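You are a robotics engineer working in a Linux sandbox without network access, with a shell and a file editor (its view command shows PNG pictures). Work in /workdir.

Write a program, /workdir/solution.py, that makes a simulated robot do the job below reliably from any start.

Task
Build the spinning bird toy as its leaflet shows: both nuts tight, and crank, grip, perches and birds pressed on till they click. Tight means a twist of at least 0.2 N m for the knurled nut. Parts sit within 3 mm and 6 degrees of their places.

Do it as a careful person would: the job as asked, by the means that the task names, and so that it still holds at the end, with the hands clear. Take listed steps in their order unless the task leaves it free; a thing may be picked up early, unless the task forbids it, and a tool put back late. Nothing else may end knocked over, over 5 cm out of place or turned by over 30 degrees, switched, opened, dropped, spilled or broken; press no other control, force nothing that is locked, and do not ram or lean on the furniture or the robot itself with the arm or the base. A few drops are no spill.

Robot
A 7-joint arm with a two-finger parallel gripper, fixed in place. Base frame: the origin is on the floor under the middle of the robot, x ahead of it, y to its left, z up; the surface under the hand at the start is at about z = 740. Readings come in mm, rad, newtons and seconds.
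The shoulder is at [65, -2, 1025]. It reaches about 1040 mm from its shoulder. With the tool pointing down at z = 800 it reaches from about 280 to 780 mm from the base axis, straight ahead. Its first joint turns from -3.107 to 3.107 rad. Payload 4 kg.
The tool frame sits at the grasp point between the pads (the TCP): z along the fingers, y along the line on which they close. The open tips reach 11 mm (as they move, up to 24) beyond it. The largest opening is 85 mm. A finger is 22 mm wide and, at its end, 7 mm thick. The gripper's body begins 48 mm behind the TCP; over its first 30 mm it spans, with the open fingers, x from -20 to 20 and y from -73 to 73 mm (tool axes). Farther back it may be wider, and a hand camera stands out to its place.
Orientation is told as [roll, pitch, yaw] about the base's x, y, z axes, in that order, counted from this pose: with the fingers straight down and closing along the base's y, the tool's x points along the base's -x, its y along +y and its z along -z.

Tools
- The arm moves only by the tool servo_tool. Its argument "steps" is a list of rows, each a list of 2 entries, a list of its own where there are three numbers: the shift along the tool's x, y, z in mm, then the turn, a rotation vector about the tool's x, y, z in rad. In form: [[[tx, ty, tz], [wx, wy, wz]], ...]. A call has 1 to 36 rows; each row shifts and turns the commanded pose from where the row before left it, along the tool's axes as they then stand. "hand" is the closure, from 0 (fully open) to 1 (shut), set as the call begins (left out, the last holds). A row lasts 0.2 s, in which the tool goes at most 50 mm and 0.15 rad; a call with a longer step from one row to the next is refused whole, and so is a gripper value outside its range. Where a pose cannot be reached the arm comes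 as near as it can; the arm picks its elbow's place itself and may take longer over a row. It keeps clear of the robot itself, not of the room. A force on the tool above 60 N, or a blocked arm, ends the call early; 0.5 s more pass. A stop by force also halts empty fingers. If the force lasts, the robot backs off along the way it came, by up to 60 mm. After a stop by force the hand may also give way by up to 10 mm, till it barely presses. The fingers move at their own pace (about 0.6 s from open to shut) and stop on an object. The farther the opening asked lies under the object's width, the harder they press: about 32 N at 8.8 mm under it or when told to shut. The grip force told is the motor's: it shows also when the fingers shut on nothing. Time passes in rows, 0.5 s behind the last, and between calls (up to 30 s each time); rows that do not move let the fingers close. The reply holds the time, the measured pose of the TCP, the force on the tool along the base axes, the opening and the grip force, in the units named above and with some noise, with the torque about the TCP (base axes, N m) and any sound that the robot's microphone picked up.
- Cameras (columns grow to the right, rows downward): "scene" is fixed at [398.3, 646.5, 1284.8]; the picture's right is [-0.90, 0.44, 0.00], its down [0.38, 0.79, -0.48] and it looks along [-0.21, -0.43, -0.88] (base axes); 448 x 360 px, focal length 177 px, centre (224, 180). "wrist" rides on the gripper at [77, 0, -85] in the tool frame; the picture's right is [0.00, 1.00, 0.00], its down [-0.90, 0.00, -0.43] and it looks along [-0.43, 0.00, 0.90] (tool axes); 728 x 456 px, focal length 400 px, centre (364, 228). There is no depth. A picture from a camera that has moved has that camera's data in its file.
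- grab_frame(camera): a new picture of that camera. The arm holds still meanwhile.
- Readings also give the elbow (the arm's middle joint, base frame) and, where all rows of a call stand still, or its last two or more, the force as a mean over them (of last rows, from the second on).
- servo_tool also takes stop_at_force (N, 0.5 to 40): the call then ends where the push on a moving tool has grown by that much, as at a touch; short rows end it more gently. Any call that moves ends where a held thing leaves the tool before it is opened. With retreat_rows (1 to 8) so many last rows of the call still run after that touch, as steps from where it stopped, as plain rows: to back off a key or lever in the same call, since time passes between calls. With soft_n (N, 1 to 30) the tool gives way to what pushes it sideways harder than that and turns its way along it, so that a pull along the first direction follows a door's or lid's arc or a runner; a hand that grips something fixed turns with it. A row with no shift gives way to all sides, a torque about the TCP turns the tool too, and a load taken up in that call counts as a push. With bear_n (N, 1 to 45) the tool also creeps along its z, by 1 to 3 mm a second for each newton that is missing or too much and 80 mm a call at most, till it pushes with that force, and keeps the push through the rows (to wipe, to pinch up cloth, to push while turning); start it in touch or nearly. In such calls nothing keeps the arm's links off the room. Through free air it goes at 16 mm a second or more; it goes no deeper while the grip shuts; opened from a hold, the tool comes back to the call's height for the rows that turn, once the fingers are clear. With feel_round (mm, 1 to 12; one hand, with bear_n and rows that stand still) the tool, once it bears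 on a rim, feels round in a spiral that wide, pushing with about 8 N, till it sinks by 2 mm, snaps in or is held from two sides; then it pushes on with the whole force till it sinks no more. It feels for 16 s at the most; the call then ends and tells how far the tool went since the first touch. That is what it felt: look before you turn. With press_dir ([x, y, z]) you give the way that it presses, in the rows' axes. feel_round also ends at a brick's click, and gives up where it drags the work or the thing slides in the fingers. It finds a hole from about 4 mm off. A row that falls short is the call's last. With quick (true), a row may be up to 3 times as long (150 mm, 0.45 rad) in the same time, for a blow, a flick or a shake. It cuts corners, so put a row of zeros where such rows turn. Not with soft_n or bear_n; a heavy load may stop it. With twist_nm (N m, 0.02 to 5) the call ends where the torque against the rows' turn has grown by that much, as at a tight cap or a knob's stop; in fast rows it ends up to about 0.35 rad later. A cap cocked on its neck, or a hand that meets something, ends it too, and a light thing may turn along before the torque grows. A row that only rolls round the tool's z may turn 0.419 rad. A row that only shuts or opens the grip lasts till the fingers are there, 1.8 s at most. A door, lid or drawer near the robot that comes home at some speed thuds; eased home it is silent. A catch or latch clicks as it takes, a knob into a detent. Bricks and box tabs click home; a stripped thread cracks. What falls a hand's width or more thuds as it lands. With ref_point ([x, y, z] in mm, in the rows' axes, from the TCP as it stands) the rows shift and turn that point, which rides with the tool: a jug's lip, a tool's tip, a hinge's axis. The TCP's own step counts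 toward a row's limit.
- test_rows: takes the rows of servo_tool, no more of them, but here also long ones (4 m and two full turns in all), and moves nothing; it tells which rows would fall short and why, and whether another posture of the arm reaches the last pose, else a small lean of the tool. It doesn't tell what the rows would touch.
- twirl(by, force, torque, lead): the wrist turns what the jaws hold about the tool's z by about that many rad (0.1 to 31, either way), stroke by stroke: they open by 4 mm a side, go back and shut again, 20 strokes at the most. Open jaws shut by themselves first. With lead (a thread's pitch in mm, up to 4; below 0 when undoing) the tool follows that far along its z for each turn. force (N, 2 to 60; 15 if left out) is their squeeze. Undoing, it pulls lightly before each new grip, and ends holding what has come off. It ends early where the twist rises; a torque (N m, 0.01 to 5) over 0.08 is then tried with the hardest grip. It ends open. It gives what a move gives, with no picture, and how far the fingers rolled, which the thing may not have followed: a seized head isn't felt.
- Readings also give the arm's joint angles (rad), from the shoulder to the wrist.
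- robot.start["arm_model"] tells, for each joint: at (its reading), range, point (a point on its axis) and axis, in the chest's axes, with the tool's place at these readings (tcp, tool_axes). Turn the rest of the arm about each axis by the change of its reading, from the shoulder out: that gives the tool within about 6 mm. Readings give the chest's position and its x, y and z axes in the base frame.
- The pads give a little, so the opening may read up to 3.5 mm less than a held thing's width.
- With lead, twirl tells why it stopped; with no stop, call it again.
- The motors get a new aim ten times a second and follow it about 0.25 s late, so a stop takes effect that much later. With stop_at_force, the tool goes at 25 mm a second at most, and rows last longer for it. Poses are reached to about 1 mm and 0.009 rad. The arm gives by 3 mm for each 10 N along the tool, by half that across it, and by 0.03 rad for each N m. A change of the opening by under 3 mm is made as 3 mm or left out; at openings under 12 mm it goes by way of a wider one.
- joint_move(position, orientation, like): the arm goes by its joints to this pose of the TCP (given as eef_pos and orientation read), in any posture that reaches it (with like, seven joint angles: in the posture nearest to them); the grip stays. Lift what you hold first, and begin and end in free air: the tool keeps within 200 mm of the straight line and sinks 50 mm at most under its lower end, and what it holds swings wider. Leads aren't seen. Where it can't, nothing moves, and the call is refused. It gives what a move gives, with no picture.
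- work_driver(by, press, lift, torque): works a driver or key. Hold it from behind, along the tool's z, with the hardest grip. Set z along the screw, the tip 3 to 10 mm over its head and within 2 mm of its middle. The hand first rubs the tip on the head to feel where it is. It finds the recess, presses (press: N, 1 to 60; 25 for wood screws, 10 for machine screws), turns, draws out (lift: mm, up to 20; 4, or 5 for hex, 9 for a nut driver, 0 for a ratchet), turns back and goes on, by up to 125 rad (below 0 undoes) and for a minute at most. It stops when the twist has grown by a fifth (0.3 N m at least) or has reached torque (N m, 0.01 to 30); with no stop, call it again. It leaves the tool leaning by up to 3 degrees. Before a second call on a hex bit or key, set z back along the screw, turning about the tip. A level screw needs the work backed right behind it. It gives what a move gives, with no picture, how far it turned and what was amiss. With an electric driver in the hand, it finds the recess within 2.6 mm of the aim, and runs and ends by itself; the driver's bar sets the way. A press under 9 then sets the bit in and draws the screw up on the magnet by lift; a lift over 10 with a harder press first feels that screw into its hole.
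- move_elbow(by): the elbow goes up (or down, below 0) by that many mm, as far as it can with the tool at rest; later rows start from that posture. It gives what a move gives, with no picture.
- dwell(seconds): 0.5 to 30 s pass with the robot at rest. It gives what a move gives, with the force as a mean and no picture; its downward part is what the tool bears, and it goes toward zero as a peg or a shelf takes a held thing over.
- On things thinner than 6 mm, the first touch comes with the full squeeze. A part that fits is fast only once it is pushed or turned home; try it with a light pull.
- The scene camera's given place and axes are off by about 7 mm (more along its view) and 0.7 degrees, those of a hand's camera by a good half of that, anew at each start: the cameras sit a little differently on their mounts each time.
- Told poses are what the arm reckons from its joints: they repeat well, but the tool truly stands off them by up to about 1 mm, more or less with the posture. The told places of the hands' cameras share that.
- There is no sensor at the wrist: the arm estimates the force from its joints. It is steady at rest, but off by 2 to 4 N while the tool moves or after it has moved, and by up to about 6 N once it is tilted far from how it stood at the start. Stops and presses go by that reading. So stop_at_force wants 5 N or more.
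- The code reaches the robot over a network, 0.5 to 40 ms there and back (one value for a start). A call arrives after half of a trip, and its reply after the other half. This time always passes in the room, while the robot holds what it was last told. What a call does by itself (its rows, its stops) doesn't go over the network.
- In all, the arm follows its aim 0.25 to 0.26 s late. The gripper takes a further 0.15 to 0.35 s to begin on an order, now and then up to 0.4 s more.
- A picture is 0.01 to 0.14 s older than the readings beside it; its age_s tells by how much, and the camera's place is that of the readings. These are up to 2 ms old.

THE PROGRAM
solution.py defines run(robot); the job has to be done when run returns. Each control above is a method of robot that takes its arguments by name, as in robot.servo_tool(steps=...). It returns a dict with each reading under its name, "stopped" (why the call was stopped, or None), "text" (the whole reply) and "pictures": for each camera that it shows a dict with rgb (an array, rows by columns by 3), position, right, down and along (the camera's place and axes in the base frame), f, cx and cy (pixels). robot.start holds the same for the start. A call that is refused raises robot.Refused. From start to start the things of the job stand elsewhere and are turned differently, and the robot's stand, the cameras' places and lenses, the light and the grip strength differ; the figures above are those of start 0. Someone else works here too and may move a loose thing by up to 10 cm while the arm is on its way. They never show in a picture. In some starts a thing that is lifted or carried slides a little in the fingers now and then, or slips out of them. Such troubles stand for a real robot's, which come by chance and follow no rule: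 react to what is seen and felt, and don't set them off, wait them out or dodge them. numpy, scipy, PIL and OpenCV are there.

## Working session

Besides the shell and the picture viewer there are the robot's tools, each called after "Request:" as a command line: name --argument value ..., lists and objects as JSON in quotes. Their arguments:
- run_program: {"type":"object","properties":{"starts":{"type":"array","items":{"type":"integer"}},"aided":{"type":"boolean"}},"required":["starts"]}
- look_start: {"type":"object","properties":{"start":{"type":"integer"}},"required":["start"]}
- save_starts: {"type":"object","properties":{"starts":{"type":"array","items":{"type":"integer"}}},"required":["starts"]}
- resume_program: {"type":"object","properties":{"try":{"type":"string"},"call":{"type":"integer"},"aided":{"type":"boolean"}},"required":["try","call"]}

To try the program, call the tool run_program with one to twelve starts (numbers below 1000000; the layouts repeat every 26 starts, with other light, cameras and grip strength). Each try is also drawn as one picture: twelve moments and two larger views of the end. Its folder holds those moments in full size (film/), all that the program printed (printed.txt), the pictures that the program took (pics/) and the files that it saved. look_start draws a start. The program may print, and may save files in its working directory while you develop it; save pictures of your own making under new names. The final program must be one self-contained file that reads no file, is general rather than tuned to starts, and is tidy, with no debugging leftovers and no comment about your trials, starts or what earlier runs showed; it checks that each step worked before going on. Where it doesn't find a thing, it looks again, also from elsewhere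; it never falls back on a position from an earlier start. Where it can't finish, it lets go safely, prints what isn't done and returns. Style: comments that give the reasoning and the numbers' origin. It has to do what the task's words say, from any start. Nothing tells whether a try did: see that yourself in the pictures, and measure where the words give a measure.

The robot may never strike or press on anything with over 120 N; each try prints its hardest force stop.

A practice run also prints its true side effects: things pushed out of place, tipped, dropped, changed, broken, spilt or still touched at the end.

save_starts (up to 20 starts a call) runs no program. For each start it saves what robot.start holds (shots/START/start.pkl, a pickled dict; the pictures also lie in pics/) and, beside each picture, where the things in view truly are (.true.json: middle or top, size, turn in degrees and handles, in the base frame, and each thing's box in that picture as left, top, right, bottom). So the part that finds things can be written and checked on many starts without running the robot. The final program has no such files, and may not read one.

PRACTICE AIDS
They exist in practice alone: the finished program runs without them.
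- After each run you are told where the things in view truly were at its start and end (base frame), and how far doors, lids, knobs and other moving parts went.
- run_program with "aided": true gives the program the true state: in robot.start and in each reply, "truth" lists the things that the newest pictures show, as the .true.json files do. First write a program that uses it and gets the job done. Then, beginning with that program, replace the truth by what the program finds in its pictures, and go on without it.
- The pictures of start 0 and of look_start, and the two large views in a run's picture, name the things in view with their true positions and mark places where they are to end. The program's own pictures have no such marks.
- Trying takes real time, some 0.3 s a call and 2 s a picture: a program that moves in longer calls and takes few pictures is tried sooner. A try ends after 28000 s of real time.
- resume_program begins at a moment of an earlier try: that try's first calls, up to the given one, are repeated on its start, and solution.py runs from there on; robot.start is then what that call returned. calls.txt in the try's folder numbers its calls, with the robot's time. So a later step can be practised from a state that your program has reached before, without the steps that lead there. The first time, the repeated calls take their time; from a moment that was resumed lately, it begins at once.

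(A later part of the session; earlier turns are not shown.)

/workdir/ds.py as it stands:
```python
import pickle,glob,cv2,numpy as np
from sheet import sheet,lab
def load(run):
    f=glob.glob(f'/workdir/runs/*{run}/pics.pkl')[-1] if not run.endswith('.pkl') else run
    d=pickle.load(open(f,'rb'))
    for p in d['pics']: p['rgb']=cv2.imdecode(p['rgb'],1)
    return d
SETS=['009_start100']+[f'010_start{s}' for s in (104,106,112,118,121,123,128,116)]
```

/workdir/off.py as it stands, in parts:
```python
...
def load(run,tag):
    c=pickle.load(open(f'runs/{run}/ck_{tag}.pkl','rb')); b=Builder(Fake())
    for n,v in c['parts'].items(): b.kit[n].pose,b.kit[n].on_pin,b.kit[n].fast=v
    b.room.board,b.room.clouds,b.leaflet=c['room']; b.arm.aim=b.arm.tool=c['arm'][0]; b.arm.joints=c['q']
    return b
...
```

```bash
cd /workdir && cat off.py pv.py t22.py t23.py t24.py; ls runs | tail -30
```

```text
# offline planner harness: load a checkpoint into a Builder with a fake robot
import pickle,numpy as np,time
from toy import *
np.set_printoptions(precision=2,suppress=True,linewidth=200)
class Fake:
    class Refused(Exception): pass
    start=dict(orientation=[0,0,0],eef_pos=[400,0,1000],grip_width=85,ft_force=[0,0,0],text='',time=0); start['joint angles']=[0]*7
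def load(run,tag):
    c=pickle.load(open(f'runs/{run}/ck_{tag}.pkl','rb')); b=Builder(Fake())
    for n,v in c['parts'].items(): b.kit[n].pose,b.kit[n].on_pin,b.kit[n].fast=v
    b.room.board,b.room.clouds,b.leaflet=c['room']; b.arm.aim=b.arm.tool=c['arm'][0]; b.arm.joints=c['q']
    return b
def ends_of(b,part):
    seats,ends=b.seats(part),{}
    for hold in part.holds:
        for option in mounting_options(b.room,part,hold,seats)[:1] if hold.final else (): ends[hold]=option.cost-hold.cost
    return ends
def fitted(run,i,k=0): return pickle.load(open(f'runs/{run}/pics.pkl','rb'))['pics'][i]['fits'][k][1]
# python3 pv.py RUN idx,idx [half zoom cols] : pictures of a dev run with fits overlaid
from dv import *
import sys
kit=make_kit(); d=load(sys.argv[1]); a=sys.argv[3:]+[None]*3
half=int(a[0] or 0); zoom=float(a[1] or 1); ims=[]
for i in map(int,sys.argv[2].split(',')):
    p=d['pics'][i]; v=View(p,p['width'],p['m']); items=[(kit[n].shape,pl) for n,pl in p.get('fits',[])]
    c=carry(items[0][1],items[0][0].middle) if items else carry(v.tool,[0,0,20])
    if 'F' in sys.argv: items=items+list(v.hand.items()); v.blocked=lambda r,*a:np.zeros(len(r),bool)
    ims.append(draw(v,items,c if half else None,half,int(zoom),f"{i} {p['tag']}"))
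sheet(ims,'v/s.png',int(a[2] or 2))
from off import *
import sys,cv2
for run in sys.argv[1:]:
    P=pickle.load(open(f'runs/{run}/pics.pkl','rb'))['pics']; prev=None
    for i,p in enumerate(P):
        if 'pregrasp' in p['tag']: prev=None
        if not p['tag'].startswith('hold'): continue
        name,place=p['fits'][0]; b=load(run,name.replace(' ','_')); part=b.kit[name]; b.part=part
        q=dict(p); q['rgb']=cv2.imdecode(p['rgb'],1); v=View(q,p['width'],p['m'])
        if prev is not None:
            exp=v.tool@prev; v.hand[part.shape]=exp; others=b.others(); pads=v.tool@pose(Z*(tip_reach(p['width'])-6))
            out=[]
            for keen,re in ((False,(8,5,3,2)),(True,(3,2))):
                pl,qu=fit(part.shape,exp,[v],re,others,(exp,pads,[0.6,0.6,0.6,0.015,0.04,0.015]),keen)
                down=-Z+pads[:3,1]*pads[2,1]
                starts=[moved(pads@turned(Y*t)@inv(pads)@exp,down*d) for t in rad([0,-6,6,-14,14]) for d in (0,3,7)]
                sl=max((fit(part.shape,s,[v],(8,4,2),others,(s,pads,[2,0.5,2,0.015,0.1,0.015]),keen) for s in starts),key=lambda f:f[1])
                f=lambda pl:'%.1f/%.1f'%(apart(pl,exp)[0],np.degrees(apart(pl,exp)[1]))
                out.append(f'{qu:.2f} {f(pl)} | {sl[1]:.2f} {f(sl[0])}')
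                if not keen: old=(qu,sl[1])
            if old[0]<0.6 or old[1]>old[0]+0.05 or sl[1]>qu+0.04 or qu<0.6: print(run[-3:],i,name,'   '.join(out))
        if prev is None or float(p['tag'].split(';')[0].split()[-1])>0.55: prev=inv(v.tool)@place
from off import *
for run,i in (('019_start134',92),('019_start138',101),('019_start139',102),('019_start137',92)):
    b=load(run,'grip'); p=b.kit['grip']; b.put(p,b.settled(p,fitted(run,i))); room=b.room
    ends=ends_of(b,p); sp=free_spots(room,p)
    print(run,p.pose[:3,2],'ends',[(p.holds.index(h),round(c,1)) for h,c in ends.items()],'spots',np.round(sp).tolist())
    print(' near',[(n,round(length(c-p.middle()).min())) for n,c in room.clouds.items() if len(c) and length(c-p.middle()).min()<90])
    usable={p.holds.index(o.hold) for o in options(room,p.holds,p.same_poses())}; print(' usable',sorted(usable))
    print(' picks',[(p.holds.index(o.hold),round(o.cost,1)) for o in direct_picks(room,p,p.same_poses(),dict.fromkeys(p.holds,0))], 'staging',staging_plan(room,p,ends))
print([(i,round(np.degrees(np.arctan2(-h.tool[0,2],-h.tool[2,2]))),h.width,h.final) for i,h in enumerate(p.holds)])
from off import *
def setup(run,name,i):
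    b=load(run,name.replace(' ','_')); p=b.kit[name]; P=pickle.load(open(f'runs/{run}/pics.pkl','rb'))['pics']
    last=max(k for k in range(i) if 'pregrasp' in P[k]['tag']); b.put(p,P[last]['fits'][0][1])
    b.part=p; b.hold=copy.copy(p.holds[0]); b.hold.width=P[i]['width']; b.held=inv(P[i]['tool'])@P[i]['fits'][0][1]; b.arm.aim=b.arm.tool=P[i]['tool']; b.arm.width=P[i]['width']
    return b,p
if __name__=='__main__':
  for run,name,i in (('019_start134','grip',96),('019_start134','grip',100)):
    b,p=setup(run,name,i); o=parking_option(b.room,p,b.present_hold()); print(o and (o.tool,last_joint(o.tool),strain(o.tool),posture(o.tool)[:2],o.cost)); print('from',b.arm.tool,last_joint(b.arm.tool))
    if o:
        pts,ld=b.surroundings(); g=moved(o.tool,Z*20)
        print(spins_between(b.arm.aim,g,last_joint(b.arm.aim)),[len(w) for w in ways(b.room,b.arm.aim,g,b.arm.width,pts,ld)])
        for w in ways(b.room,b.arm.aim,g,b.arm.width,pts,ld): print([(round(float(last_joint(x)),2),round(float(strain(x)),2)) for x in w])
011_start104
011_start118
012_start104
013_start104
013_start118
014_start104
014_start118
014_start128
015_start104
015_start116
015_start118
015_start128
016_start104
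016_start116
016_start118
016_start128
017_start116
018_start116
019_start131
019_start132
019_start133
019_start134
019_start135
019_start136
019_start137
019_start138
019_start139
019_start140
019_start144
019_start149
```

```bash
cd /workdir && grep -n "grip" runs/019_start139/log.txt | cut -c1-220 | head -50
```

```text
17:63 candidate grip q0.75 at [380 164 751] d [0. 0. 0.] [0. 0. 0.] tilt 176.3 pics [8, 9, 7] 
136:CHECKPOINT grip 837.9 cpu 146
137:843 measure grip q0.73 at [378 166 752] d [-2.   2.  -0.1] [  1.4  -1.1 -12.2] tilt 178.2 pics [96, 97] 
138:843 plan grip 9 []
139:843 awkward grip 3
140:861 pregrasp grip q0.79 at [378 166 752] d [ 0.2 -0.1  0.1] [ 0.  -0.1  0. ] tilt 179.9 pics [98] 
141:864 closed grip 16.0 [0.66 0.  ] [-0.3  1.9 -0.3]
142:864 hold grip q0.81 at [378 167 752] d [0.4 0.2 0.2] [ 0.1  0.3 -0. ] tilt 179.7 pics [99] 
143:866 hold grip q0.96 at [379 167 778] d [ 0.  0. -0.] [ 0.   0.2 -0. ] tilt 179.5 pics [100] 
144:869 hold grip q0.96 at [223 472 785] d [ 0. -0. -0.] [ 0.1  0.1 -0. ] tilt 179.5 pics [101] 
145:877 measure grip q0.74 at [223 470 762] d [-0.4 -0.8 -3. ] [ 1.  -0.4  2.2] tilt 179.2 pics [102, 103] 
146:877 plan grip 9 []
147:877 awkward grip 3
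148:891 pregrasp grip q0.80 at [224 471 762] d [ 0.1  0.1 -0. ] [ 0.1 -0.1 -0. ] tilt 179.8 pics [104] 
149:894 closed grip 16.0 [0.92 0.  ] [-1.   1.1  0.4]
150:894 hold grip q0.89 at [224 471 762] d [0.5 0.2 0.4] [ 0.1  0.9 -0. ] tilt 179.0 pics [105] 
151:895 hold grip q0.97 at [224 471 788] d [-0.   0.1 -0. ] [ 0.1  0.3 -0. ] tilt 178.7 pics [106] 
152:897 hold grip q0.96 at [224 471 785] d [-0.  0. -0.] [ 0.   0.1 -0. ] tilt 179.6 pics [107] 
153:905 measure grip q0.77 at [223 471 766] d [ -0.5   0.2 -22.4] [-173.3  -45.8   -1. ] tilt 0.8 pics [108, 109] 
154:905 plan grip 9 [(0.6, 34, [-0.0, -0.0, -1.0])]
155:916 pregrasp grip q0.81 at [223 471 766] d [ 0.2  0.  -0. ] [ 0.1  0.  60. ] tilt 0.1 pics [110] 
156:919 closed grip 16.0 [0.46 0.01] [-1.4  1.   0.2]
157:919 hold grip q0.86 at [224 471 765] d [0.5 0.2 0.1] [-0.   0.9  0. ] tilt 1.2 pics [111] 
158:921 hold grip q0.90 at [224 471 792] d [-0.   0.1 -0. ] [-0.1 -0.1  0. ] tilt 1.2 pics [112] 
159:924 hold grip q0.98 at [498 410 848] d [0.1 0.  0.1] [ 0. -0.  0.] tilt 0.6 pics [113] 
164:945 hold grip q0.98 at [496 410 845] d [ 0.3 -0.   0.2] [ 0.  0. -0.] tilt 0.7 pics [114] 
175:977 inspect grip q0.16 at [498 411 831] d [-0.   0.1 -0.6] [ 0.  -0.  -0.2] tilt 0.8 pics [115, 116] 
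176:977 TROUBLE the grip is not on its pin None
177:984 measure grip q0.46 at [463 413 807] d [-34.4   8.6 -21.9] [ 24.3 -22.5  64.2] tilt 32.1 pics [117, 118] 
178:990 measure grip q0.65 at [466 413 814] d [-40.2  10.3  -7.8] [82.4  6.1 67. ] tilt 77.5 pics [117, 118, 119, 120] 
179:990 plan grip 9 [(3.3, 34, [-0.37, 0.39, -0.84])]
180:1009 pregrasp grip q0.00 at [466 413 814] d [0. 0. 0.] [ 15.7 -16.4   5. ] tilt 77.5 pics [121] 
181:1009 TROUBLE the grip is no longer where it was None
182:1016 measure grip q0.73 at [466 406 803] d [16.1 -7.3 -5.2] [  19.4 -126.8  -57.1] tilt 107.6 pics [122, 123] 
183:1016 plan grip 9 []
184:1044 pregrasp grip q0.00 at [466 406 803] d [-0.1 -0.  -0. ] [42.3 42.7 19. ] tilt 107.6 pics [124] 
185:1044 TROUBLE the grip is no longer where it was None
193:1073 candidate grip q0.71 at [463 491 756] d [0. 0. 0.] [0. 0. 0.] tilt 87.2 pics [134, 133, 132] 
196:1092 measure grip q0.68 at [463 491 759] d [-0.6 -0.4  3.7] [11.5 -0.7  0.9] tilt 101.6 pics [137, 138] 
197:1092 plan grip 9 []
198:1106 pregrasp grip q0.68 at [463 491 759] d [0.4 0.  0. ] [-0.1 -0.1  0.1] tilt 101.5 pics [139] 
199:1110 closed grip 15.7 [0.58 0.01] [-0.6  2.2  2.1]
200:1110 hold grip q0.98 at [464 492 759] d [0.8 0.3 3.5] [ -0.  -12.6   0. ] tilt 89.1 pics [140] tight 0.51 loose 0.98 SLID
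201:1111 hold grip q0.97 at [464 492 785] d [-0.  -0.1 -0. ] [ 0.   0.3 -0.2] tilt 89.3 pics [141] 
202:1114 hold grip q0.98 at [223 471 779] d [-0.  -0.  -0.1] [-0.   0.3 -0.1] tilt 90.5 pics [142] 
203:1122 measure grip q0.92 at [222 473 759] d [-2.   2.2  0.5] [ 0.8 -0.7 -0. ] tilt 91.1 pics [143, 144] 
204:1122 plan grip 9 [(2.7, 34, [0.61, 0.36, -0.71])]
205:1136 pregrasp grip q0.80 at [222 473 758] d [-0.  -0.1  0. ] [-0.3 -0.1  0. ] tilt 90.0 pics [145] 
206:1139 closed grip 16.0 [0.46 0.  ] [-3.4 -0.4  0.4]
207:1139 hold grip q0.82 at [222 473 758] d [-0.1 -0.1 -0. ] [ 0.  -0.3  0. ] tilt 89.8 pics [146] 
```

```bash
cd /workdir && python3 pv.py 019_start139 96,97,102,108,109,143,144,145 45 5 4 && cat dv.py
```

```text
from toy import *
from ds import *
np.set_printoptions(precision=2,suppress=True,linewidth=190)
def draw(view,items,centre=None,half=60,zoom=3,txt=''):
    im=np.clip(view.rgb[:,:,::-1],0,255).astype(np.uint8)
    if centre is None: x0=y0=0
    else:
        c=view.project(np.array(centre,float)); x0,y0=(np.clip(c,half,view.size-half)-half).astype(int); im=im[y0:y0+2*half,x0:x0+2*half]
    im=cv2.resize(im,None,fx=zoom,fy=zoom,interpolation=cv2.INTER_CUBIC)
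    for sh,pl in items:
        p,n,c=outline(sh,pl,view)
        for q in view.project(carry(pl,p)):
            x,y=((q-[x0,y0]+0.5)*zoom-0.5).round().astype(int)
            if 0<=x<im.shape[1] and 0<=y<im.shape[0]: im[y:y+1+(zoom>2),x:x+1+(zoom>2)]=(255,0,255)
    cv2.putText(im,txt,(2,12),0,0.42,(0,255,255),1)
    return im
```

View /workdir/v/s.png

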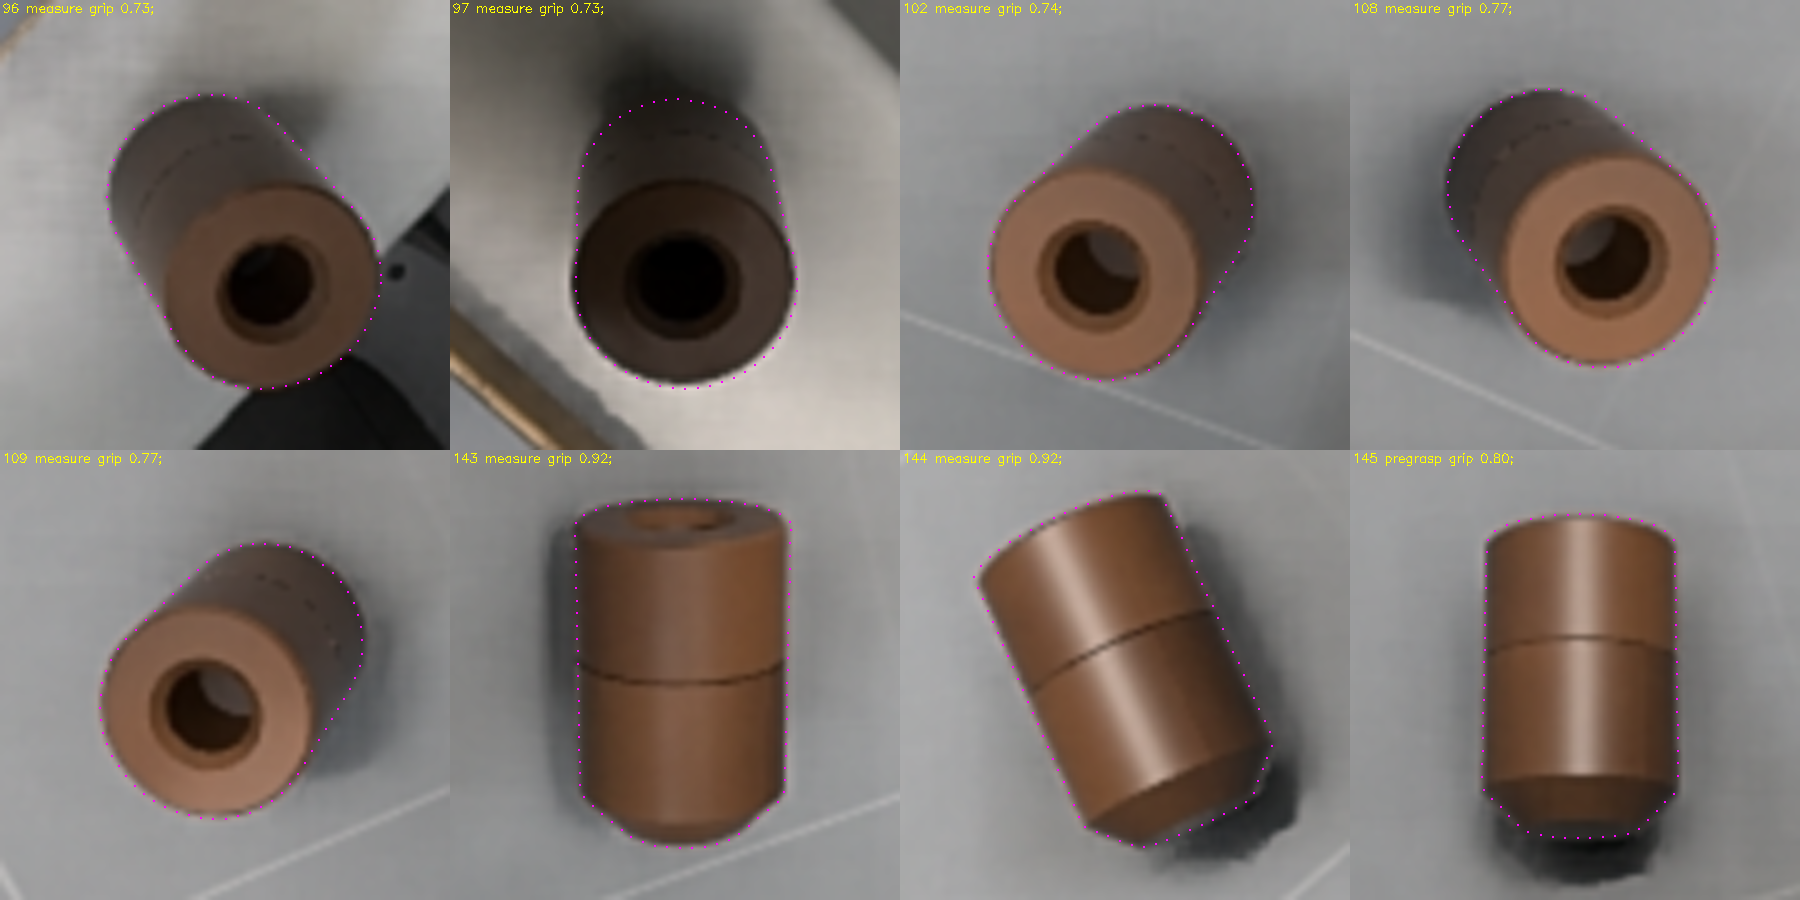

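```bash
cd /workdir && ls runs/019_start134 | head -30; tail -25 runs/019_start134/calls.txt | cut -c1-250; grep -n "grip\|TROUBLE" runs/019_start134/log.txt | cut -c1-200 | tail -30; python3 t24.py
```

```text
calls.txt
ck_blue_gear.pkl
ck_bridge.pkl
ck_crank.pkl
ck_first_nut.pkl
ck_green_gear.pkl
ck_grip.pkl
ck_red_gear.pkl
ck_second_nut.pkl
ck_yellow_gear.pkl
film
film.png
log.txt
pics
pics.pkl
printed.txt
solution.py
353 846.1 s grab_frame
354 847.5 s servo_tool
355 847.5 s grab_frame
356 848.0 s test_rows
357 849.1 s servo_tool
358 850.8 s servo_tool
359 850.8 s grab_frame
360 851.3 s test_rows
361 852.4 s servo_tool
362 852.4 s grab_frame
363 852.8 s test_rows
364 854.1 s servo_tool
365 854.1 s grab_frame
366 854.5 s test_rows
367 855.6 s servo_tool
368 855.6 s grab_frame
369 856.0 s test_rows
370 857.1 s servo_tool
371 857.1 s grab_frame
372 857.4 s test_rows
373 858.5 s servo_tool
374 858.5 s grab_frame
375 858.8 s test_rows
376 858.8 s test_rows
377 859.9 s servo_tool
14:58 candidate grip q0.73 at [637  56 759] d [0. 0. 0.] [0. 0. 0.] tilt 70.6 pics [6, 7, 5] 
122:CHECKPOINT grip 814.6 cpu 137
123:827 measure grip q0.75 at [639  57 758] d [-20.6  -4.3   0.7] [ -44.7   93.1 -132.5] tilt 91.7 pics [92, 93] 
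124:827 plan grip 5 []
125:827 awkward grip 3
126:843 pregrasp grip q0.86 at [639  57 758] d [0.2 0.1 0. ] [-164.6  -37.    -0.1] tilt 89.9 pics [94] 
127:846 closed grip 24.0 [0.29 0.01] [ 0.1 -1.6 -0.1]
128:846 hold grip q0.84 at [639  57 758] d [ 0.1  0.3 -0.1] [-0.2  0.2  0.3] tilt 89.9 pics [95] 
129:848 hold grip q0.87 at [639  57 785] d [ 0.2  0.1 -0.3] [-0.1  0.4  0.1] tilt 89.8 pics [96] 
130:848 TROUBLE there is no way to put the grip down None
131:849 TROUBLE there is no way to the grip's place None
132:851 hold grip q0.91 at [639  57 837] d [ 0.2  0.1 -0.3] [-0.1  0.3 -0. ] tilt 89.7 pics [97] 
133:851 TROUBLE there is no way to put the grip down None
134:852 hold grip q0.93 at [639  57 863] d [ 0.1  0.1 -0.2] [-0.1  0.2  0. ] tilt 89.6 pics [98] 
135:852 TROUBLE there is no way to put the grip down None
136:854 hold grip q0.95 at [639  57 890] d [ 0.1 -0.  -0.1] [-0.   0.1  0. ] tilt 89.6 pics [99] 
137:854 TROUBLE there is no way to put the grip down None
138:856 hold grip q0.96 at [639  57 916] d [ 0.1 -0.  -0.1] [-0.   0.1  0. ] tilt 89.6 pics [100] 
139:856 TROUBLE there is no way to put the grip down None
140:857 hold grip q0.95 at [638  57 942] d [ 0.1  0.  -0.1] [-0.   0.1  0. ] tilt 89.5 pics [101] 
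141:857 TROUBLE there is no way to put the grip down None
148:<run_path>.Trouble: there is no way to put the grip down
149:858 hold grip q0.96 at [639  57 968] d [ 0.1 -0.  -0.1] [-0.   0.1 -0. ] tilt 89.5 pics [102] 
150:While getting clear: there is no way to put the grip down.
151:END Trouble('there is no way to put the grip down') 859.9
(array([[ -0.5 ,   0.7 ,   0.5 , 240.59],
       [  0.49,   0.71,  -0.51, 472.83],
       [ -0.71,  -0.01,  -0.7 , 775.66],
       [  0.  ,   0.  ,   0.  ,   1.  ]]), np.float64(0.8310095979541838), np.float64(0.0), (np.float64(630.7900722984547), np.float64(1.5037101713575995)), np.float64(0.5093542524288376))
from [[ -0.21   0.98   0.   639.95]
 [  0.98   0.21   0.    49.99]
 [  0.     0.    -1.   803.37]
 [  0.     0.     0.     1.  ]] 1.7017952353182473
[np.float64(0.5757873301619503)] [8]
[(1.7, 0.0), (1.56, 0.0), (1.41, 0.0), (1.27, 0.0), (1.12, 0.0), (0.98, 0.0), (0.83, 0.11), (0.83, 0.0)]
(array([[ -0.49,   0.71,   0.51, 240.41],
       [  0.48,   0.71,  -0.52, 472.52],
       [ -0.72,  -0.01,  -0.69, 775.53],
       [  0.  ,   0.  ,   0.  ,   1.  ]]), np.float64(0.8274292814078947), np.float64(0.0), (np.float64(633.9096334985159), np.float64(1.5235013764007066)), np.float64(0.5094116016345905))
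from [[ -0.21   0.98  -0.   639.85]
 [  0.98   0.21   0.    49.79]
 [  0.     0.    -1.   933.97]
 [  0.     0.     0.     1.  ]] 1.7019861418704094
[np.float64(0.5741512118156744)] [6]
[(1.56, 0.0), (1.41, 0.0), (1.26, 0.0), (1.12, 0.0), (0.97, 0.0), (0.83, 0.0)]
```

```bash
cd /workdir && cat > t25.py <<'E'
import pickle,glob,numpy as np
np.set_printoptions(precision=2,suppress=True,linewidth=200)
for r in ('134','137','140','131'):
    C=sorted((pickle.load(open(f,'rb')) for f in glob.glob(f'runs/019_start{r}/ck_*.pkl')),key=lambda c:c['time'])
    for c in C: print(r,c['tag'],c['q'])
E
python3 t25.py; python3 - <<'E'
import pickle
d=pickle.load(open('/workdir/shots/0/start.pkl','rb'))
print(d['arm_model'])
E
```

```text
134 green gear [-0.08  0.58 -0.74  2.02  1.01  0.27  1.48]
134 red gear [ 1.23  0.87  0.77  2.05 -0.01 -0.19  0.47]
134 yellow gear [1.08 0.88 0.46 1.37 0.21 0.95 0.67]
134 blue gear [ 0.56  0.97  0.47  1.17 -0.82  1.47  0.04]
134 bridge [ 0.4   1.04  0.3   1.19 -0.87  1.54  0.92]
134 first nut [ 1.58  1.2   1.19  1.18 -0.28  1.25  0.06]
134 second nut [ 0.65  0.91 -0.03  1.19  0.63  1.07  0.58]
134 crank [ 0.97  1.05 -0.04  0.87  0.31  1.67 -0.25]
134 grip [ 1.19  0.88  1.03  1.67  2.21 -0.58 -0.62]
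137 green gear [ 0.03  0.55 -0.65  2.03  0.93  0.23  1.49]
137 red gear [ 1.24  1.02  0.1   1.24  0.66  1.31 -0.7 ]
137 yellow gear [ 0.84  0.85 -0.18  1.36  0.72  1.16  0.23]
137 blue gear [ 0.79  1.13 -0.    0.72  0.37  1.67 -0.04]
137 bridge [ 0.71  1.14 -0.    0.71  0.39  1.65  0.03]
137 first nut [ 1.26  0.98  0.28  1.12  0.53  1.35 -0.74]
137 second nut [ 1.35  1.05  0.21  1.13  0.53  1.38 -0.64]
137 crank [ 0.66  0.82 -0.03  1.39  0.67  0.99  0.5 ]
137 grip [ 0.02  1.19 -1.2   1.15  0.55  1.3  -0.94]
140 green gear [ 1.37  1.13  1.08  1.    2.73 -1.33 -0.36]
140 red gear [ 1.41  1.43  1.64  0.88  2.15 -1.56 -0.48]
140 yellow gear [ 0.6   1.08  0.53  0.94  2.23 -1.57  3.06]
140 blue gear [ 1.29  1.31  1.4   1.02  2.35 -1.32 -0.36]
140 bridge [ 0.58  0.89  0.59  1.4   2.04 -1.15  2.75]
140 first nut [ 0.64  0.76  0.64  1.47  2.09 -1.19  2.7 ]
140 second nut [ 1.69  1.08  1.26  1.59  2.25 -0.78 -1.13]
140 crank [ 1.15  0.96  1.09  1.65  2.06 -0.63 -0.49]
131 green gear [ 0.77  0.54 -0.57  2.    1.14  0.88  1.55]
131 red gear [ 1.15  0.83 -0.15  1.42  0.61  1.23  0.  ]
131 yellow gear [ 0.48  1.01 -0.28  1.04 -0.08  1.53  0.12]
131 blue gear [ 0.45  1.03 -0.18  0.97 -0.12  1.6   0.23]
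131 bridge [ 0.9   0.96  0.09  1.1   0.27  1.49 -0.13]
131 first nut [ 1.4   0.93  0.17  1.21  0.54  1.45 -0.94]
131 second nut [ 1.24  0.86 -0.12  1.31  0.55  1.32  0.  ]
131 crank [ 0.23  1.11 -1.24  1.62 -1.73 -1.68  2.98]
131 grip [-0.01  1.39 -1.66  1.51 -2.14 -1.32  1.66]
131 blue perch [-0.05  1.35 -1.74  1.88 -1.68 -1.16  0.47]
131 yellow perch [ 0.47  1.16 -1.08  1.06 -2.07 -1.9   2.57]
131 red perch [-0.34  1.08 -1.48  1.89 -2.09 -0.82  0.92]
131 blue bird [-0.06  1.3  -1.63  1.32 -2.28 -1.44  0.28]
131 yellow bird [-0.11  0.6  -1.    2.06 -1.87 -0.46 -0.2 ]
131 red bird [ 0.13  0.42 -0.8   2.03 -2.26 -0.4   0.01]
{'at': [1.17042, 0.34016, -0.04485, 1.58214, 0.01641, 1.21981, 1.92423], 'range': [[-3.05433, 3.05433], [-2.19911, 2.19911], [-3.05433, 3.05433], [0.03491, 2.53073], [-3.05433, 3.05433], [-2.04204, 2.04204], [-3.05433, 3.05433]], 'point': [[60.0, 0.0, -128.4], [64.9, -2.1, 0.0], [98.2, 60.0, 198.3], [119.6, 126.9, 396.8], [181.2, 312.8, 325.2], [215.3, 406.2, 288.7], [215.2, 406.2, 121.3]], 'axis': [[0.0, 0.0, 1.0], [-0.9209, 0.3898, 0.0], [-0.13, -0.3072, -0.9427], [-0.9365, 0.3504, 0.015], [-0.3242, -0.8812, 0.344], [-0.9386, 0.3451, -0.0005], [-0.0004, 0.0004, 1.0]], 'slides': [False, False, False, False, False, False, False], 'tcp': [215.3, 406.2, -20.8], 'tool_axes': [[-1.0, -0.001, -0.0004], [-0.001, 1.0, -0.0004], [0.0004, -0.0004, -1.0]]}
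```

```bash
cd /workdir && grep -n "nut" runs/019_start132/log.txt | cut -c1-170 | head -70
```

```text
15:60 candidate first nut q0.54 at [540 556 745] d [0. 0. 0.] [0. 0. 0.] tilt 19.6 pics [11, 10] 
16:60 candidate first nut q0.56 at [554 494 762] d [0. 0. 0.] [0. 0. 0.] tilt 123.7 pics [11, 10] 
17:60 candidate first nut q0.50 at [280 241 753] d [0. 0. 0.] [0. 0. 0.] tilt 124.8 pics [11, 10, 9] 
18:60 candidate first nut q0.58 at [492 218 756] d [0. 0. 0.] [0. 0. 0.] tilt 109.3 pics [9, 10, 8] 
19:60 candidate second nut q0.56 at [554 494 762] d [0. 0. 0.] [0. 0. 0.] tilt 123.7 pics [11, 10] 
20:60 candidate second nut q0.50 at [280 241 753] d [0. 0. 0.] [0. 0. 0.] tilt 124.8 pics [11, 10, 9] 
21:60 candidate second nut q0.58 at [492 218 756] d [0. 0. 0.] [0. 0. 0.] tilt 109.3 pics [9, 10, 8] 
22:60 candidate second nut q0.57 at [373 154 759] d [0. 0. 0.] [0. 0. 0.] tilt 126.2 pics [10, 9, 8] 
86:CHECKPOINT first nut 289.2 cpu 60
87:295 measure first nut q0.77 at [538 554 747] d [-3.8 -3.2  1.3] [-14.6  13.5  10.2] tilt 0.9 pics [72, 73] 
88:295 plan first nut 2 []
89:302 pregrasp first nut q0.71 at [538 554 747] d [-0.1 -0.  -0. ] [   0.1   -0.  -135. ] tilt 0.1 pics [74] 
90:306 closed first nut 24.1 [0.87 0.  ] [-0.4  1.3  1.1]
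91:306 hold first nut q0.74 at [539 553 746] d [0.3 0.  0.1] [0.1 0.7 0. ] tilt 0.7 pics [75] tight 0.74 loose 0.75
92:307 hold first nut q0.65 at [539 554 773] d [ 0.1  0.  -0. ] [-0.   0.5 -0. ] tilt 1.3 pics [76] tight 0.65 loose 0.66
93:310 hold first nut q0.79 at [342 408 777] d [-1.  -0.  -0.5] [ 0.1 -1.9  0. ] tilt 2.2 pics [77] tight 0.79 loose 0.82
94:318 measure first nut q0.74 at [344 409 757] d [ 0.1 -0.4 -0.2] [ 2.1 -0.3 -3.8] tilt 2.0 pics [78, 79] 
95:318 plan first nut 2 [(0.9, 43.6, [-0.0, -0.0, -1.0])]
96:323 pregrasp first nut q0.75 at [344 409 757] d [-0.  -0.1  0. ] [ 0.1 -0.  -0. ] tilt 0.1 pics [80] 
97:326 closed first nut 24.1 [0.59 0.  ] [ 2.5  1.1 -1.1]
98:326 hold first nut q0.80 at [344 409 757] d [0.2 0.  0.4] [ 0.1 -0.   0. ] tilt 0.2 pics [81] tight 0.80 loose 0.83
99:328 hold first nut q0.82 at [344 409 783] d [-0.   0.   0.1] [ 0.  0. -0.] tilt 0.2 pics [82] 
100:332 hold first nut q0.91 at [592 400 820] d [-0.1 -0.   0.1] [0.  0.2 0. ] tilt 0.3 pics [83] 
106:539 inspect first nut q0.82 at [592 401 800] d [-0.1  0.1 -0.3] [-0.  -0.   1.3] tilt 0.1 pics [84, 85] 
107:CHECKPOINT second nut 539.8 cpu 72
108:546 measure second nut q0.29 at [554 495 761] d [-9.3 -7.7 -3.8] [100.  -59.9 -94.5] tilt 92.1 pics [86, 87] 
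109:585 candidate second nut q0.53 at [554 499 754] d [0. 0. 0.] [0. 0. 0.] tilt 97.8 pics [107, 106, 105] 
110:585 candidate second nut q0.65 at [141 374 749] d [0. 0. 0.] [0. 0. 0.] tilt 110.3 pics [91, 92] 
111:585 candidate second nut q0.47 at [568 -59 753] d [0. 0. 0.] [0. 0. 0.] tilt 106.2 pics [96, 97] 
112:593 measure second nut q0.25 at [141 374 752] d [-0.1 -0.   2.9] [-52.8 -54.3  26.2] tilt 108.3 pics [109, 110] 
113:611 candidate second nut q0.48 at [-45 209 756] d [0. 0. 0.] [0. 0. 0.] tilt 97.5 pics [111, 113] 
114:611 candidate second nut q0.57 at [ 73 540 750] d [0. 0. 0.] [0. 0. 0.] tilt 112.3 pics [112, 111] 
115:611 candidate second nut q0.51 at [250 248 748] d [0. 0. 0.] [0. 0. 0.] tilt 55.8 pics [113, 112] 
116:616 measure second nut q0.36 at [ 75 540 750] d [-4.2 -2.  -3.4] [-41.5  30.5  59.4] tilt 86.0 pics [114, 115] 
117:623 measure second nut q0.30 at [ 75 540 749] d [-4.3 -2.1 -4. ] [-35.1  13.6  57.6] tilt 85.9 pics [114, 115, 116, 117] 
118:632 candidate second nut q0.47 at [-114  596  751] d [0. 0. 0.] [0. 0. 0.] tilt 51.6 pics [118, 120] 
119:632 candidate second nut q0.62 at [-92 607 748] d [0. 0. 0.] [0. 0. 0.] tilt 120.8 pics [118, 120] 
120:638 measure second nut q0.35 at [-113  597  757] d [-7.6  1.3  8.5] [16.8 78.3 36.2] tilt 81.7 pics [121, 122] 
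121:646 measure second nut q0.28 at [-113  597  757] d [-7.6  1.3  8.2] [16.2 82.9 32.3] tilt 82.2 pics [121, 122, 123, 124] 
122:646 TROUBLE the second nut cannot be made out None
123:654 measure second nut q0.30 at [-113  597  757] d [-7.5  1.4  9.4] [44.6 -2.  80.7] tilt 92.0 pics [125, 126] 
124:662 measure second nut q0.23 at [-114  596  752] d [-2.7  3.2  4.5] [49.5 25.4 10.4] tilt 90.1 pics [125, 126, 127, 128] 
125:762 candidate second nut q0.64 at [549 500 758] d [0. 0. 0.] [0. 0. 0.] tilt 97.3 pics [148, 147, 149] 
126:773 measure second nut q0.47 at [550 500 755] d [-8.5 -9.8 -3.1] [ 84.6 -90.5 129.6] tilt 89.4 pics [150, 151] 
127:788 measure second nut q0.37 at [550 501 753] d [ 1.3  0.9 -5. ] [74.6 74.2 12.2] tilt 96.0 pics [150, 151, 152, 153] 
128:805 candidate second nut q0.45 at [649 367 770] d [0. 0. 0.] [0. 0. 0.] tilt 141.0 pics [156, 154] 
129:891 candidate second nut q0.49 at [461  55 753] d [0. 0. 0.] [0. 0. 0.] tilt 112.4 pics [161, 163] 
130:891 candidate second nut q0.52 at [588 -50 793] d [0. 0. 0.] [0. 0. 0.] tilt 111.1 pics [162, 163] 
131:891 candidate second nut q0.52 at [ 769 -154  764] d [0. 0. 0.] [0. 0. 0.] tilt 84.3 pics [165, 164] 
132:891 candidate second nut q0.50 at [547 497 766] d [0. 0. 0.] [0. 0. 0.] tilt 105.8 pics [173, 172, 174] 
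133:891 candidate second nut q0.60 at [767  47 758] d [0. 0. 0.] [0. 0. 0.] tilt 75.5 pics [167, 169, 168] 
134:891 candidate second nut q0.62 at [670 222 775] d [0. 0. 0.] [0. 0. 0.] tilt 80.7 pics [171, 170, 169] 
135:891 candidate second nut q0.49 at [461  55 753] d [0. 0. 0.] [0. 0. 0.] tilt 112.4 pics [161, 163] 
136:906 measure second nut q0.24 at [463  56 763] d [1.  0.9 8.1] [ 1.3 -7.   0.9] tilt 106.6 pics [175, 176] 
137:924 candidate second nut q0.53 at [268 243 745] d [0. 0. 0.] [0. 0. 0.] tilt 90.1 pics [179, 178] 
138:924 candidate second nut q0.50 at [ 480 -131  744] d [0. 0. 0.] [0. 0. 0.] tilt 44.8 pics [179, 177] 
139:935 measure second nut q0.19 at [268 243 745] d [-1.1  0.9  0.8] [ 9.7 -0.3  4.6] tilt 96.8 pics [180, 181] 
140:935 TROUBLE the second nut cannot be made out None
141:949 measure second nut q0.28 at [268 242 745] d [-0.2 -0.2  0.9] [ -7.  -12.6   0.3] tilt 95.0 pics [182, 183] 
142:964 candidate second nut q0.45 at [130 258 761] d [0. 0. 0.] [0. 0. 0.] tilt 87.8 pics [186, 184] 
143:964 candidate second nut q0.47 at [398 117 755] d [0. 0. 0.] [0. 0. 0.] tilt 104.9 pics [184, 185] 
144:981 measure second nut q0.25 at [129 257 759] d [-0.4  9.2 -3.6] [ 93.5  -7.4 -66.2] tilt 79.9 pics [187, 188] 
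145:996 candidate second nut q0.47 at [-26 329 755] d [0. 0. 0.] [0. 0. 0.] tilt 97.0 pics [189, 191] 
146:996 candidate second nut q0.58 at [-21 183 752] d [0. 0. 0.] [0. 0. 0.] tilt 92.0 pics [190, 189] 
147:996 candidate second nut q0.47 at [ -1 323 777] d [0. 0. 0.] [0. 0. 0.] tilt 46.4 pics [189, 191] 
148:1088 candidate second nut q0.46 at [546 497 769] d [0. 0. 0.] [0. 0. 0.] tilt 105.3 pics [208, 207, 209] 
149:1088 candidate second nut q0.59 at [ 770 -159  758] d [0. 0. 0.] [0. 0. 0.] tilt 102.3 pics [200, 199] 
150:1088 candidate second nut q0.45 at [586 -51 787] d [0. 0. 0.] [0. 0. 0.] tilt 111.8 pics [197, 198] 
151:1088 candidate second nut q0.64 at [767  47 759] d [0. 0. 0.] [0. 0. 0.] tilt 78.0 pics [202, 203, 204] 
152:1088 candidate second nut q0.52 at [670 222 775] d [0. 0. 0.] [0. 0. 0.] tilt 91.0 pics [206, 205, 204] 
```

```bash
cd /workdir && sed -n '/CHECKPOINT first/,$p' runs/019_start144/log.txt | cut -c1-190 | head -70
```

```text
CHECKPOINT first nut 261.8 cpu 59
267 measure first nut q0.71 at [345 609 757] d [-2.  -2.5 -1.6] [-10.6   6.    2. ] tilt 1.7 pics [62, 63] 
267 plan first nut 2 [(0.9, 43.6, [0.0, -0.0, -1.0])]
271 pregrasp first nut q0.74 at [345 609 757] d [ 0.2 -0.1 -0. ] [  -0.1    0.1 -120. ] tilt 0.1 pics [64] 
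275 closed first nut 24.0 [0.43 0.  ] [ 1.   0.7 -0.2]
275 hold first nut q0.86 at [345 609 757] d [-0.1 -0.1  0.1] [ 0.   0.3 -0. ] tilt 0.3 pics [65] 
276 hold first nut q0.81 at [345 609 782] d [-0.1 -0.   0.1] [ 0.  0. -0.] tilt 0.3 pics [66] 
281 hold first nut q0.80 at [496 376 818] d [0.8 0.  0.9] [0.  0.3 0. ] tilt 0.5 pics [67] 
281 parent base q0.97 at [597 302 778] d [-0.  -0.4 -0. ] [ 0. -0.  0.] tilt 0.4 pics [67] 
285 down pos [0.2 0.4 8.8] F [ 0.9  0.  -0.3] w 24.0 stopped in row 4: the force on the tool changed by as much a []
347 twirl pos [-0.2 -0.3  6.1] F [-0.1 -0.7 -0.5] w 36.0  ['fingers rolled: 15.882', 'strokes: 6']
420 twirl pos [-0.  -0.1  3.9] F [ 0.8 -0.3  1.6] w 36.0  ['fingers rolled: 15.708', 'strokes: 6']
468 twirl pos [-0.9 -0.4  3. ] F [ 0.6 -0.2  0.4] w 36.0 the twist at the wrist rose to the torque asked for ['fingers rolled: 5.864', 'strokes: 5']
474 inspect first nut q0.77 at [494 375 800] d [-0.8 -0.2 -0.1] [ 0.  -0.  -6.2] tilt 0.4 pics [68, 69] 
CHECKPOINT second nut 475.2 cpu 65
475 aside red perch
481 measure red perch q0.85 at [751 210 804] d [-0.5  0.1 -0.8] [ 0.1 -0.1 -0.7] tilt 0.2 pics [70, 71] 
486 pregrasp red perch q0.80 at [751 210 805] d [-0.   0.1  0. ] [-0.  -0.1 30. ] tilt 0.1 pics [72] 
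490 closed red perch 14.8 [0.55 0.  ] [0.7 0.2 0.8]
490 hold red perch q0.85 at [751 211 804] d [ 0.6 -0.8  0.3] [0.3 0.2 0.1] tilt 0.3 pics [73] 
492 hold red perch q0.89 at [751 211 831] d [ 0. -0. -0.] [ 0.1 -0.1  0. ] tilt 0.3 pics [74] 
496 hold red perch q0.86 at [266 453 824] d [-0.2  0.2 -0. ] [-0.1 -0.2 -0. ] tilt 0.2 pics [75] 
504 measure second nut q0.79 at [281 659 751] d [  7.5  -7.1 -10. ] [-118.2 -107.4   -7.2] tilt 49.2 pics [76, 77] 
504 plan second nut 2 []
512 pregrasp second nut q0.62 at [281 659 752] d [-0.1 -0.  -0. ] [ 23.1 -24.6 -29.1] tilt 49.2 pics [78] 
516 closed second nut 24.0 [0.27 0.  ] [1.2 0.  1. ]
516 hold second nut q0.86 at [281 660 752] d [-0.  -0.1  0.1] [0.  0.4 0. ] tilt 48.8 pics [79] 
518 hold second nut q0.84 at [282 659 778] d [-0.  -0.   0.1] [0.  0.3 0. ] tilt 48.5 pics [80] 
520 hold second nut q0.81 at [300 564 776] d [-0.1  0.  -0.3] [ 0.  -0.9  0. ] tilt 1.1 pics [81] 
528 measure second nut q0.72 at [299 566 757] d [-0.4  0.8 -1.7] [  0.8  -0.9 -15.6] tilt 1.1 pics [82, 83] 
528 plan second nut 2 [(1.0, 43.6, [-0.0, -0.0, -1.0])]
533 pregrasp second nut q0.79 at [299 566 757] d [-0.2  0.  -0. ] [  0.  -0. -45.] tilt 0.0 pics [84] 
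537 closed second nut 25.6 [0.68 0.  ] [ 0.1 -0.8  0.6]
537 hold second nut q0.88 at [299 565 757] d [-0.5 -0.1 -0.3] [-0.  0. -0.] tilt 0.2 pics [85] 
539 hold second nut q0.81 at [299 565 783] d [-0.  -0.   0.1] [-0.  -0.1  0. ] tilt 0.2 pics [86] 
542 TROUBLE the arm stopped short (stopped in row 5: the held thing left the tool; the commanded pose is now the measured one) stopped in row 5: the held thing left the tool; the commanded p
548 measure second nut q0.08 at [378 533 841] d [ 5.2  4.6 11.6] [-29.1 -99.1  90. ] tilt 88.9 pics [87, 88] 
555 candidate second nut q0.75 at [273 569 756] d [0. 0. 0.] [0. 0. 0.] tilt 174.9 pics [89, 91, 90] 
561 measure second nut q0.70 at [273 569 753] d [ -0.3  -1.3 -19. ] [-160.6  -75.3    5.8] tilt 1.9 pics [92, 93] 
561 plan second nut 2 [(1.2, 43.6, [0.0, 0.0, -1.0])]
566 pregrasp second nut q0.64 at [273 568 753] d [-0.1 -0.1  0. ] [   0.     0.1 -120. ] tilt 0.0 pics [94] 
570 closed second nut 26.0 [0.2 0. ] [ 0.1 -0.4 -0.3]
570 hold second nut q0.59 at [273 568 753] d [-0.3 -0.1 -0.1] [ 0.  -0.3  0. ] tilt 0.3 pics [95] tight 0.59 loose 0.59
572 hold second nut q0.70 at [273 569 779] d [-0.1  0.  -0. ] [-0.1  0.1  0. ] tilt 0.3 pics [96] tight 0.70 loose 0.71
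578 hold second nut q0.64 at [699 228 819] d [-0.1  0.  -0. ] [-0.  -0.3  0. ] tilt 0.2 pics [97] tight 0.64 loose 0.65
578 parent base q0.94 at [597 302 778] d [ 0.3 -0.5 -0. ] [0.  0.  0.2] tilt 0.4 pics [97] 
581 down pos [ 0.4  0.4 -1.6] F [ 0.1 -0.6 -0.2] w 25.6  []
643 twirl pos [-0.4  1.3  0.2] F [1.4 0.7 0.4] w 39.2  ['fingers rolled: 15.533', 'strokes: 6']
716 twirl pos [0.1 0.3 2. ] F [ 1.3  0.  -0.1] w 37.2  ['fingers rolled: 15.708', 'strokes: 6']
789 twirl pos [-0.4  0.7  2.6] F [-0.4 -0.7 -0.1] w 36.0  ['fingers rolled: 15.708', 'strokes: 6']
862 twirl pos [0.8 0.3 3.6] F [ 1.3 -0.7 -0.7] w 37.2  ['fingers rolled: 15.708', 'strokes: 6']
922 twirl pos [ 0.6 -0.3  1.2] F [ 0.  -1.8 -1. ] w 36.0  ['fingers rolled: 12.566', 'strokes: 5']
995 twirl pos [0.7 0.3 1.1] F [-0.7  0.1 -0.9] w 36.0  ['fingers rolled: 15.708', 'strokes: 6']
1008 inspect second nut q0.44 at [700 228 799] d [ 0.1  0.  -0.7] [-0.  -0.   0.7] tilt 0.4 pics [98, 99] 
1008 TROUBLE the second nut is not tight yet None
1080 twirl pos [-0.2  0.8 -0.2] F [-0.8 -0.5 -1.2] w 38.0  ['fingers rolled: 15.533', 'strokes: 6']
1152 twirl pos [-0.9 -0.5  1.9] F [ 0.1 -1.3  0.3] w 37.2  ['fingers rolled: 15.708', 'strokes: 6']
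1225 twirl pos [ 0.5 -0.8  1.5] F [ 1.  -0.7  1.2] w 36.0  ['fingers rolled: 15.708', 'strokes: 6']
1298 twirl pos [ 0.1 -1.4  0.6] F [-0.9 -0.5 -0.7] w 36.0  ['fingers rolled: 15.708', 'strokes: 6']
1371 twirl pos [1.2 0.  1.1] F [-0.9 -0.3  0.9] w 37.2  ['fingers rolled: 15.708', 'strokes: 6']
1445 twirl pos [ 0.2 -0.1  2.5] F [ 0.2 -0.3  0.9] w 37.2  ['fingers rolled: 15.708', 'strokes: 6']
1457 inspect second nut q0.43 at [700 228 799] d [ 0.2 -0.2 -0.7] [ 0.   0.  -6.2] tilt 0.4 pics [100, 101] 
1457 TROUBLE the second nut is not tight yet None
1469 measure base q0.80 at [597 301 779] d [ 0.1 -0.9  0.8] [ 0.5 -0.5  0.1] tilt 1.1 pics [102, 103, 104] 
1485 candidate crank q0.84 at [493  58 749] d [0. 0. 0.] [0. 0. 0.] tilt 122.3 pics [111, 110] 
1485 candidate blue perch q0.83 at [648  68 757] d [0. 0. 0.] [0. 0. 0.] tilt 95.0 pics [111, 112, 110] 
1485 candidate yellow perch q0.65 at [697 160 789] d [0. 0. 0.] [0. 0. 0.] tilt 0.2 pics [112, 111, 110] 
1485 candidate red perch q0.93 at [230 516 756] d [0. 0. 0.] [0. 0. 0.] tilt 89.8 pics [105, 106, 107] 
1485 candidate blue bird q0.62 at [904 146 752] d [0. 0. 0.] [0. 0. 0.] tilt 115.2 pics [113, 112] 
1485 candidate yellow bird q0.67 at [816 243 751] d [0. 0. 0.] [0. 0. 0.] tilt 119.1 pics [110, 111] 
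```

```bash
cd /workdir && python3 pv.py 019_start132 86,87,150,151,152,153,72,73 55 4 4 && cp v/s.png v/a.png && python3 pv.py 019_start144 92,93,94,97,98,99,82,83 55 4 4
```

```text
(no output)
```

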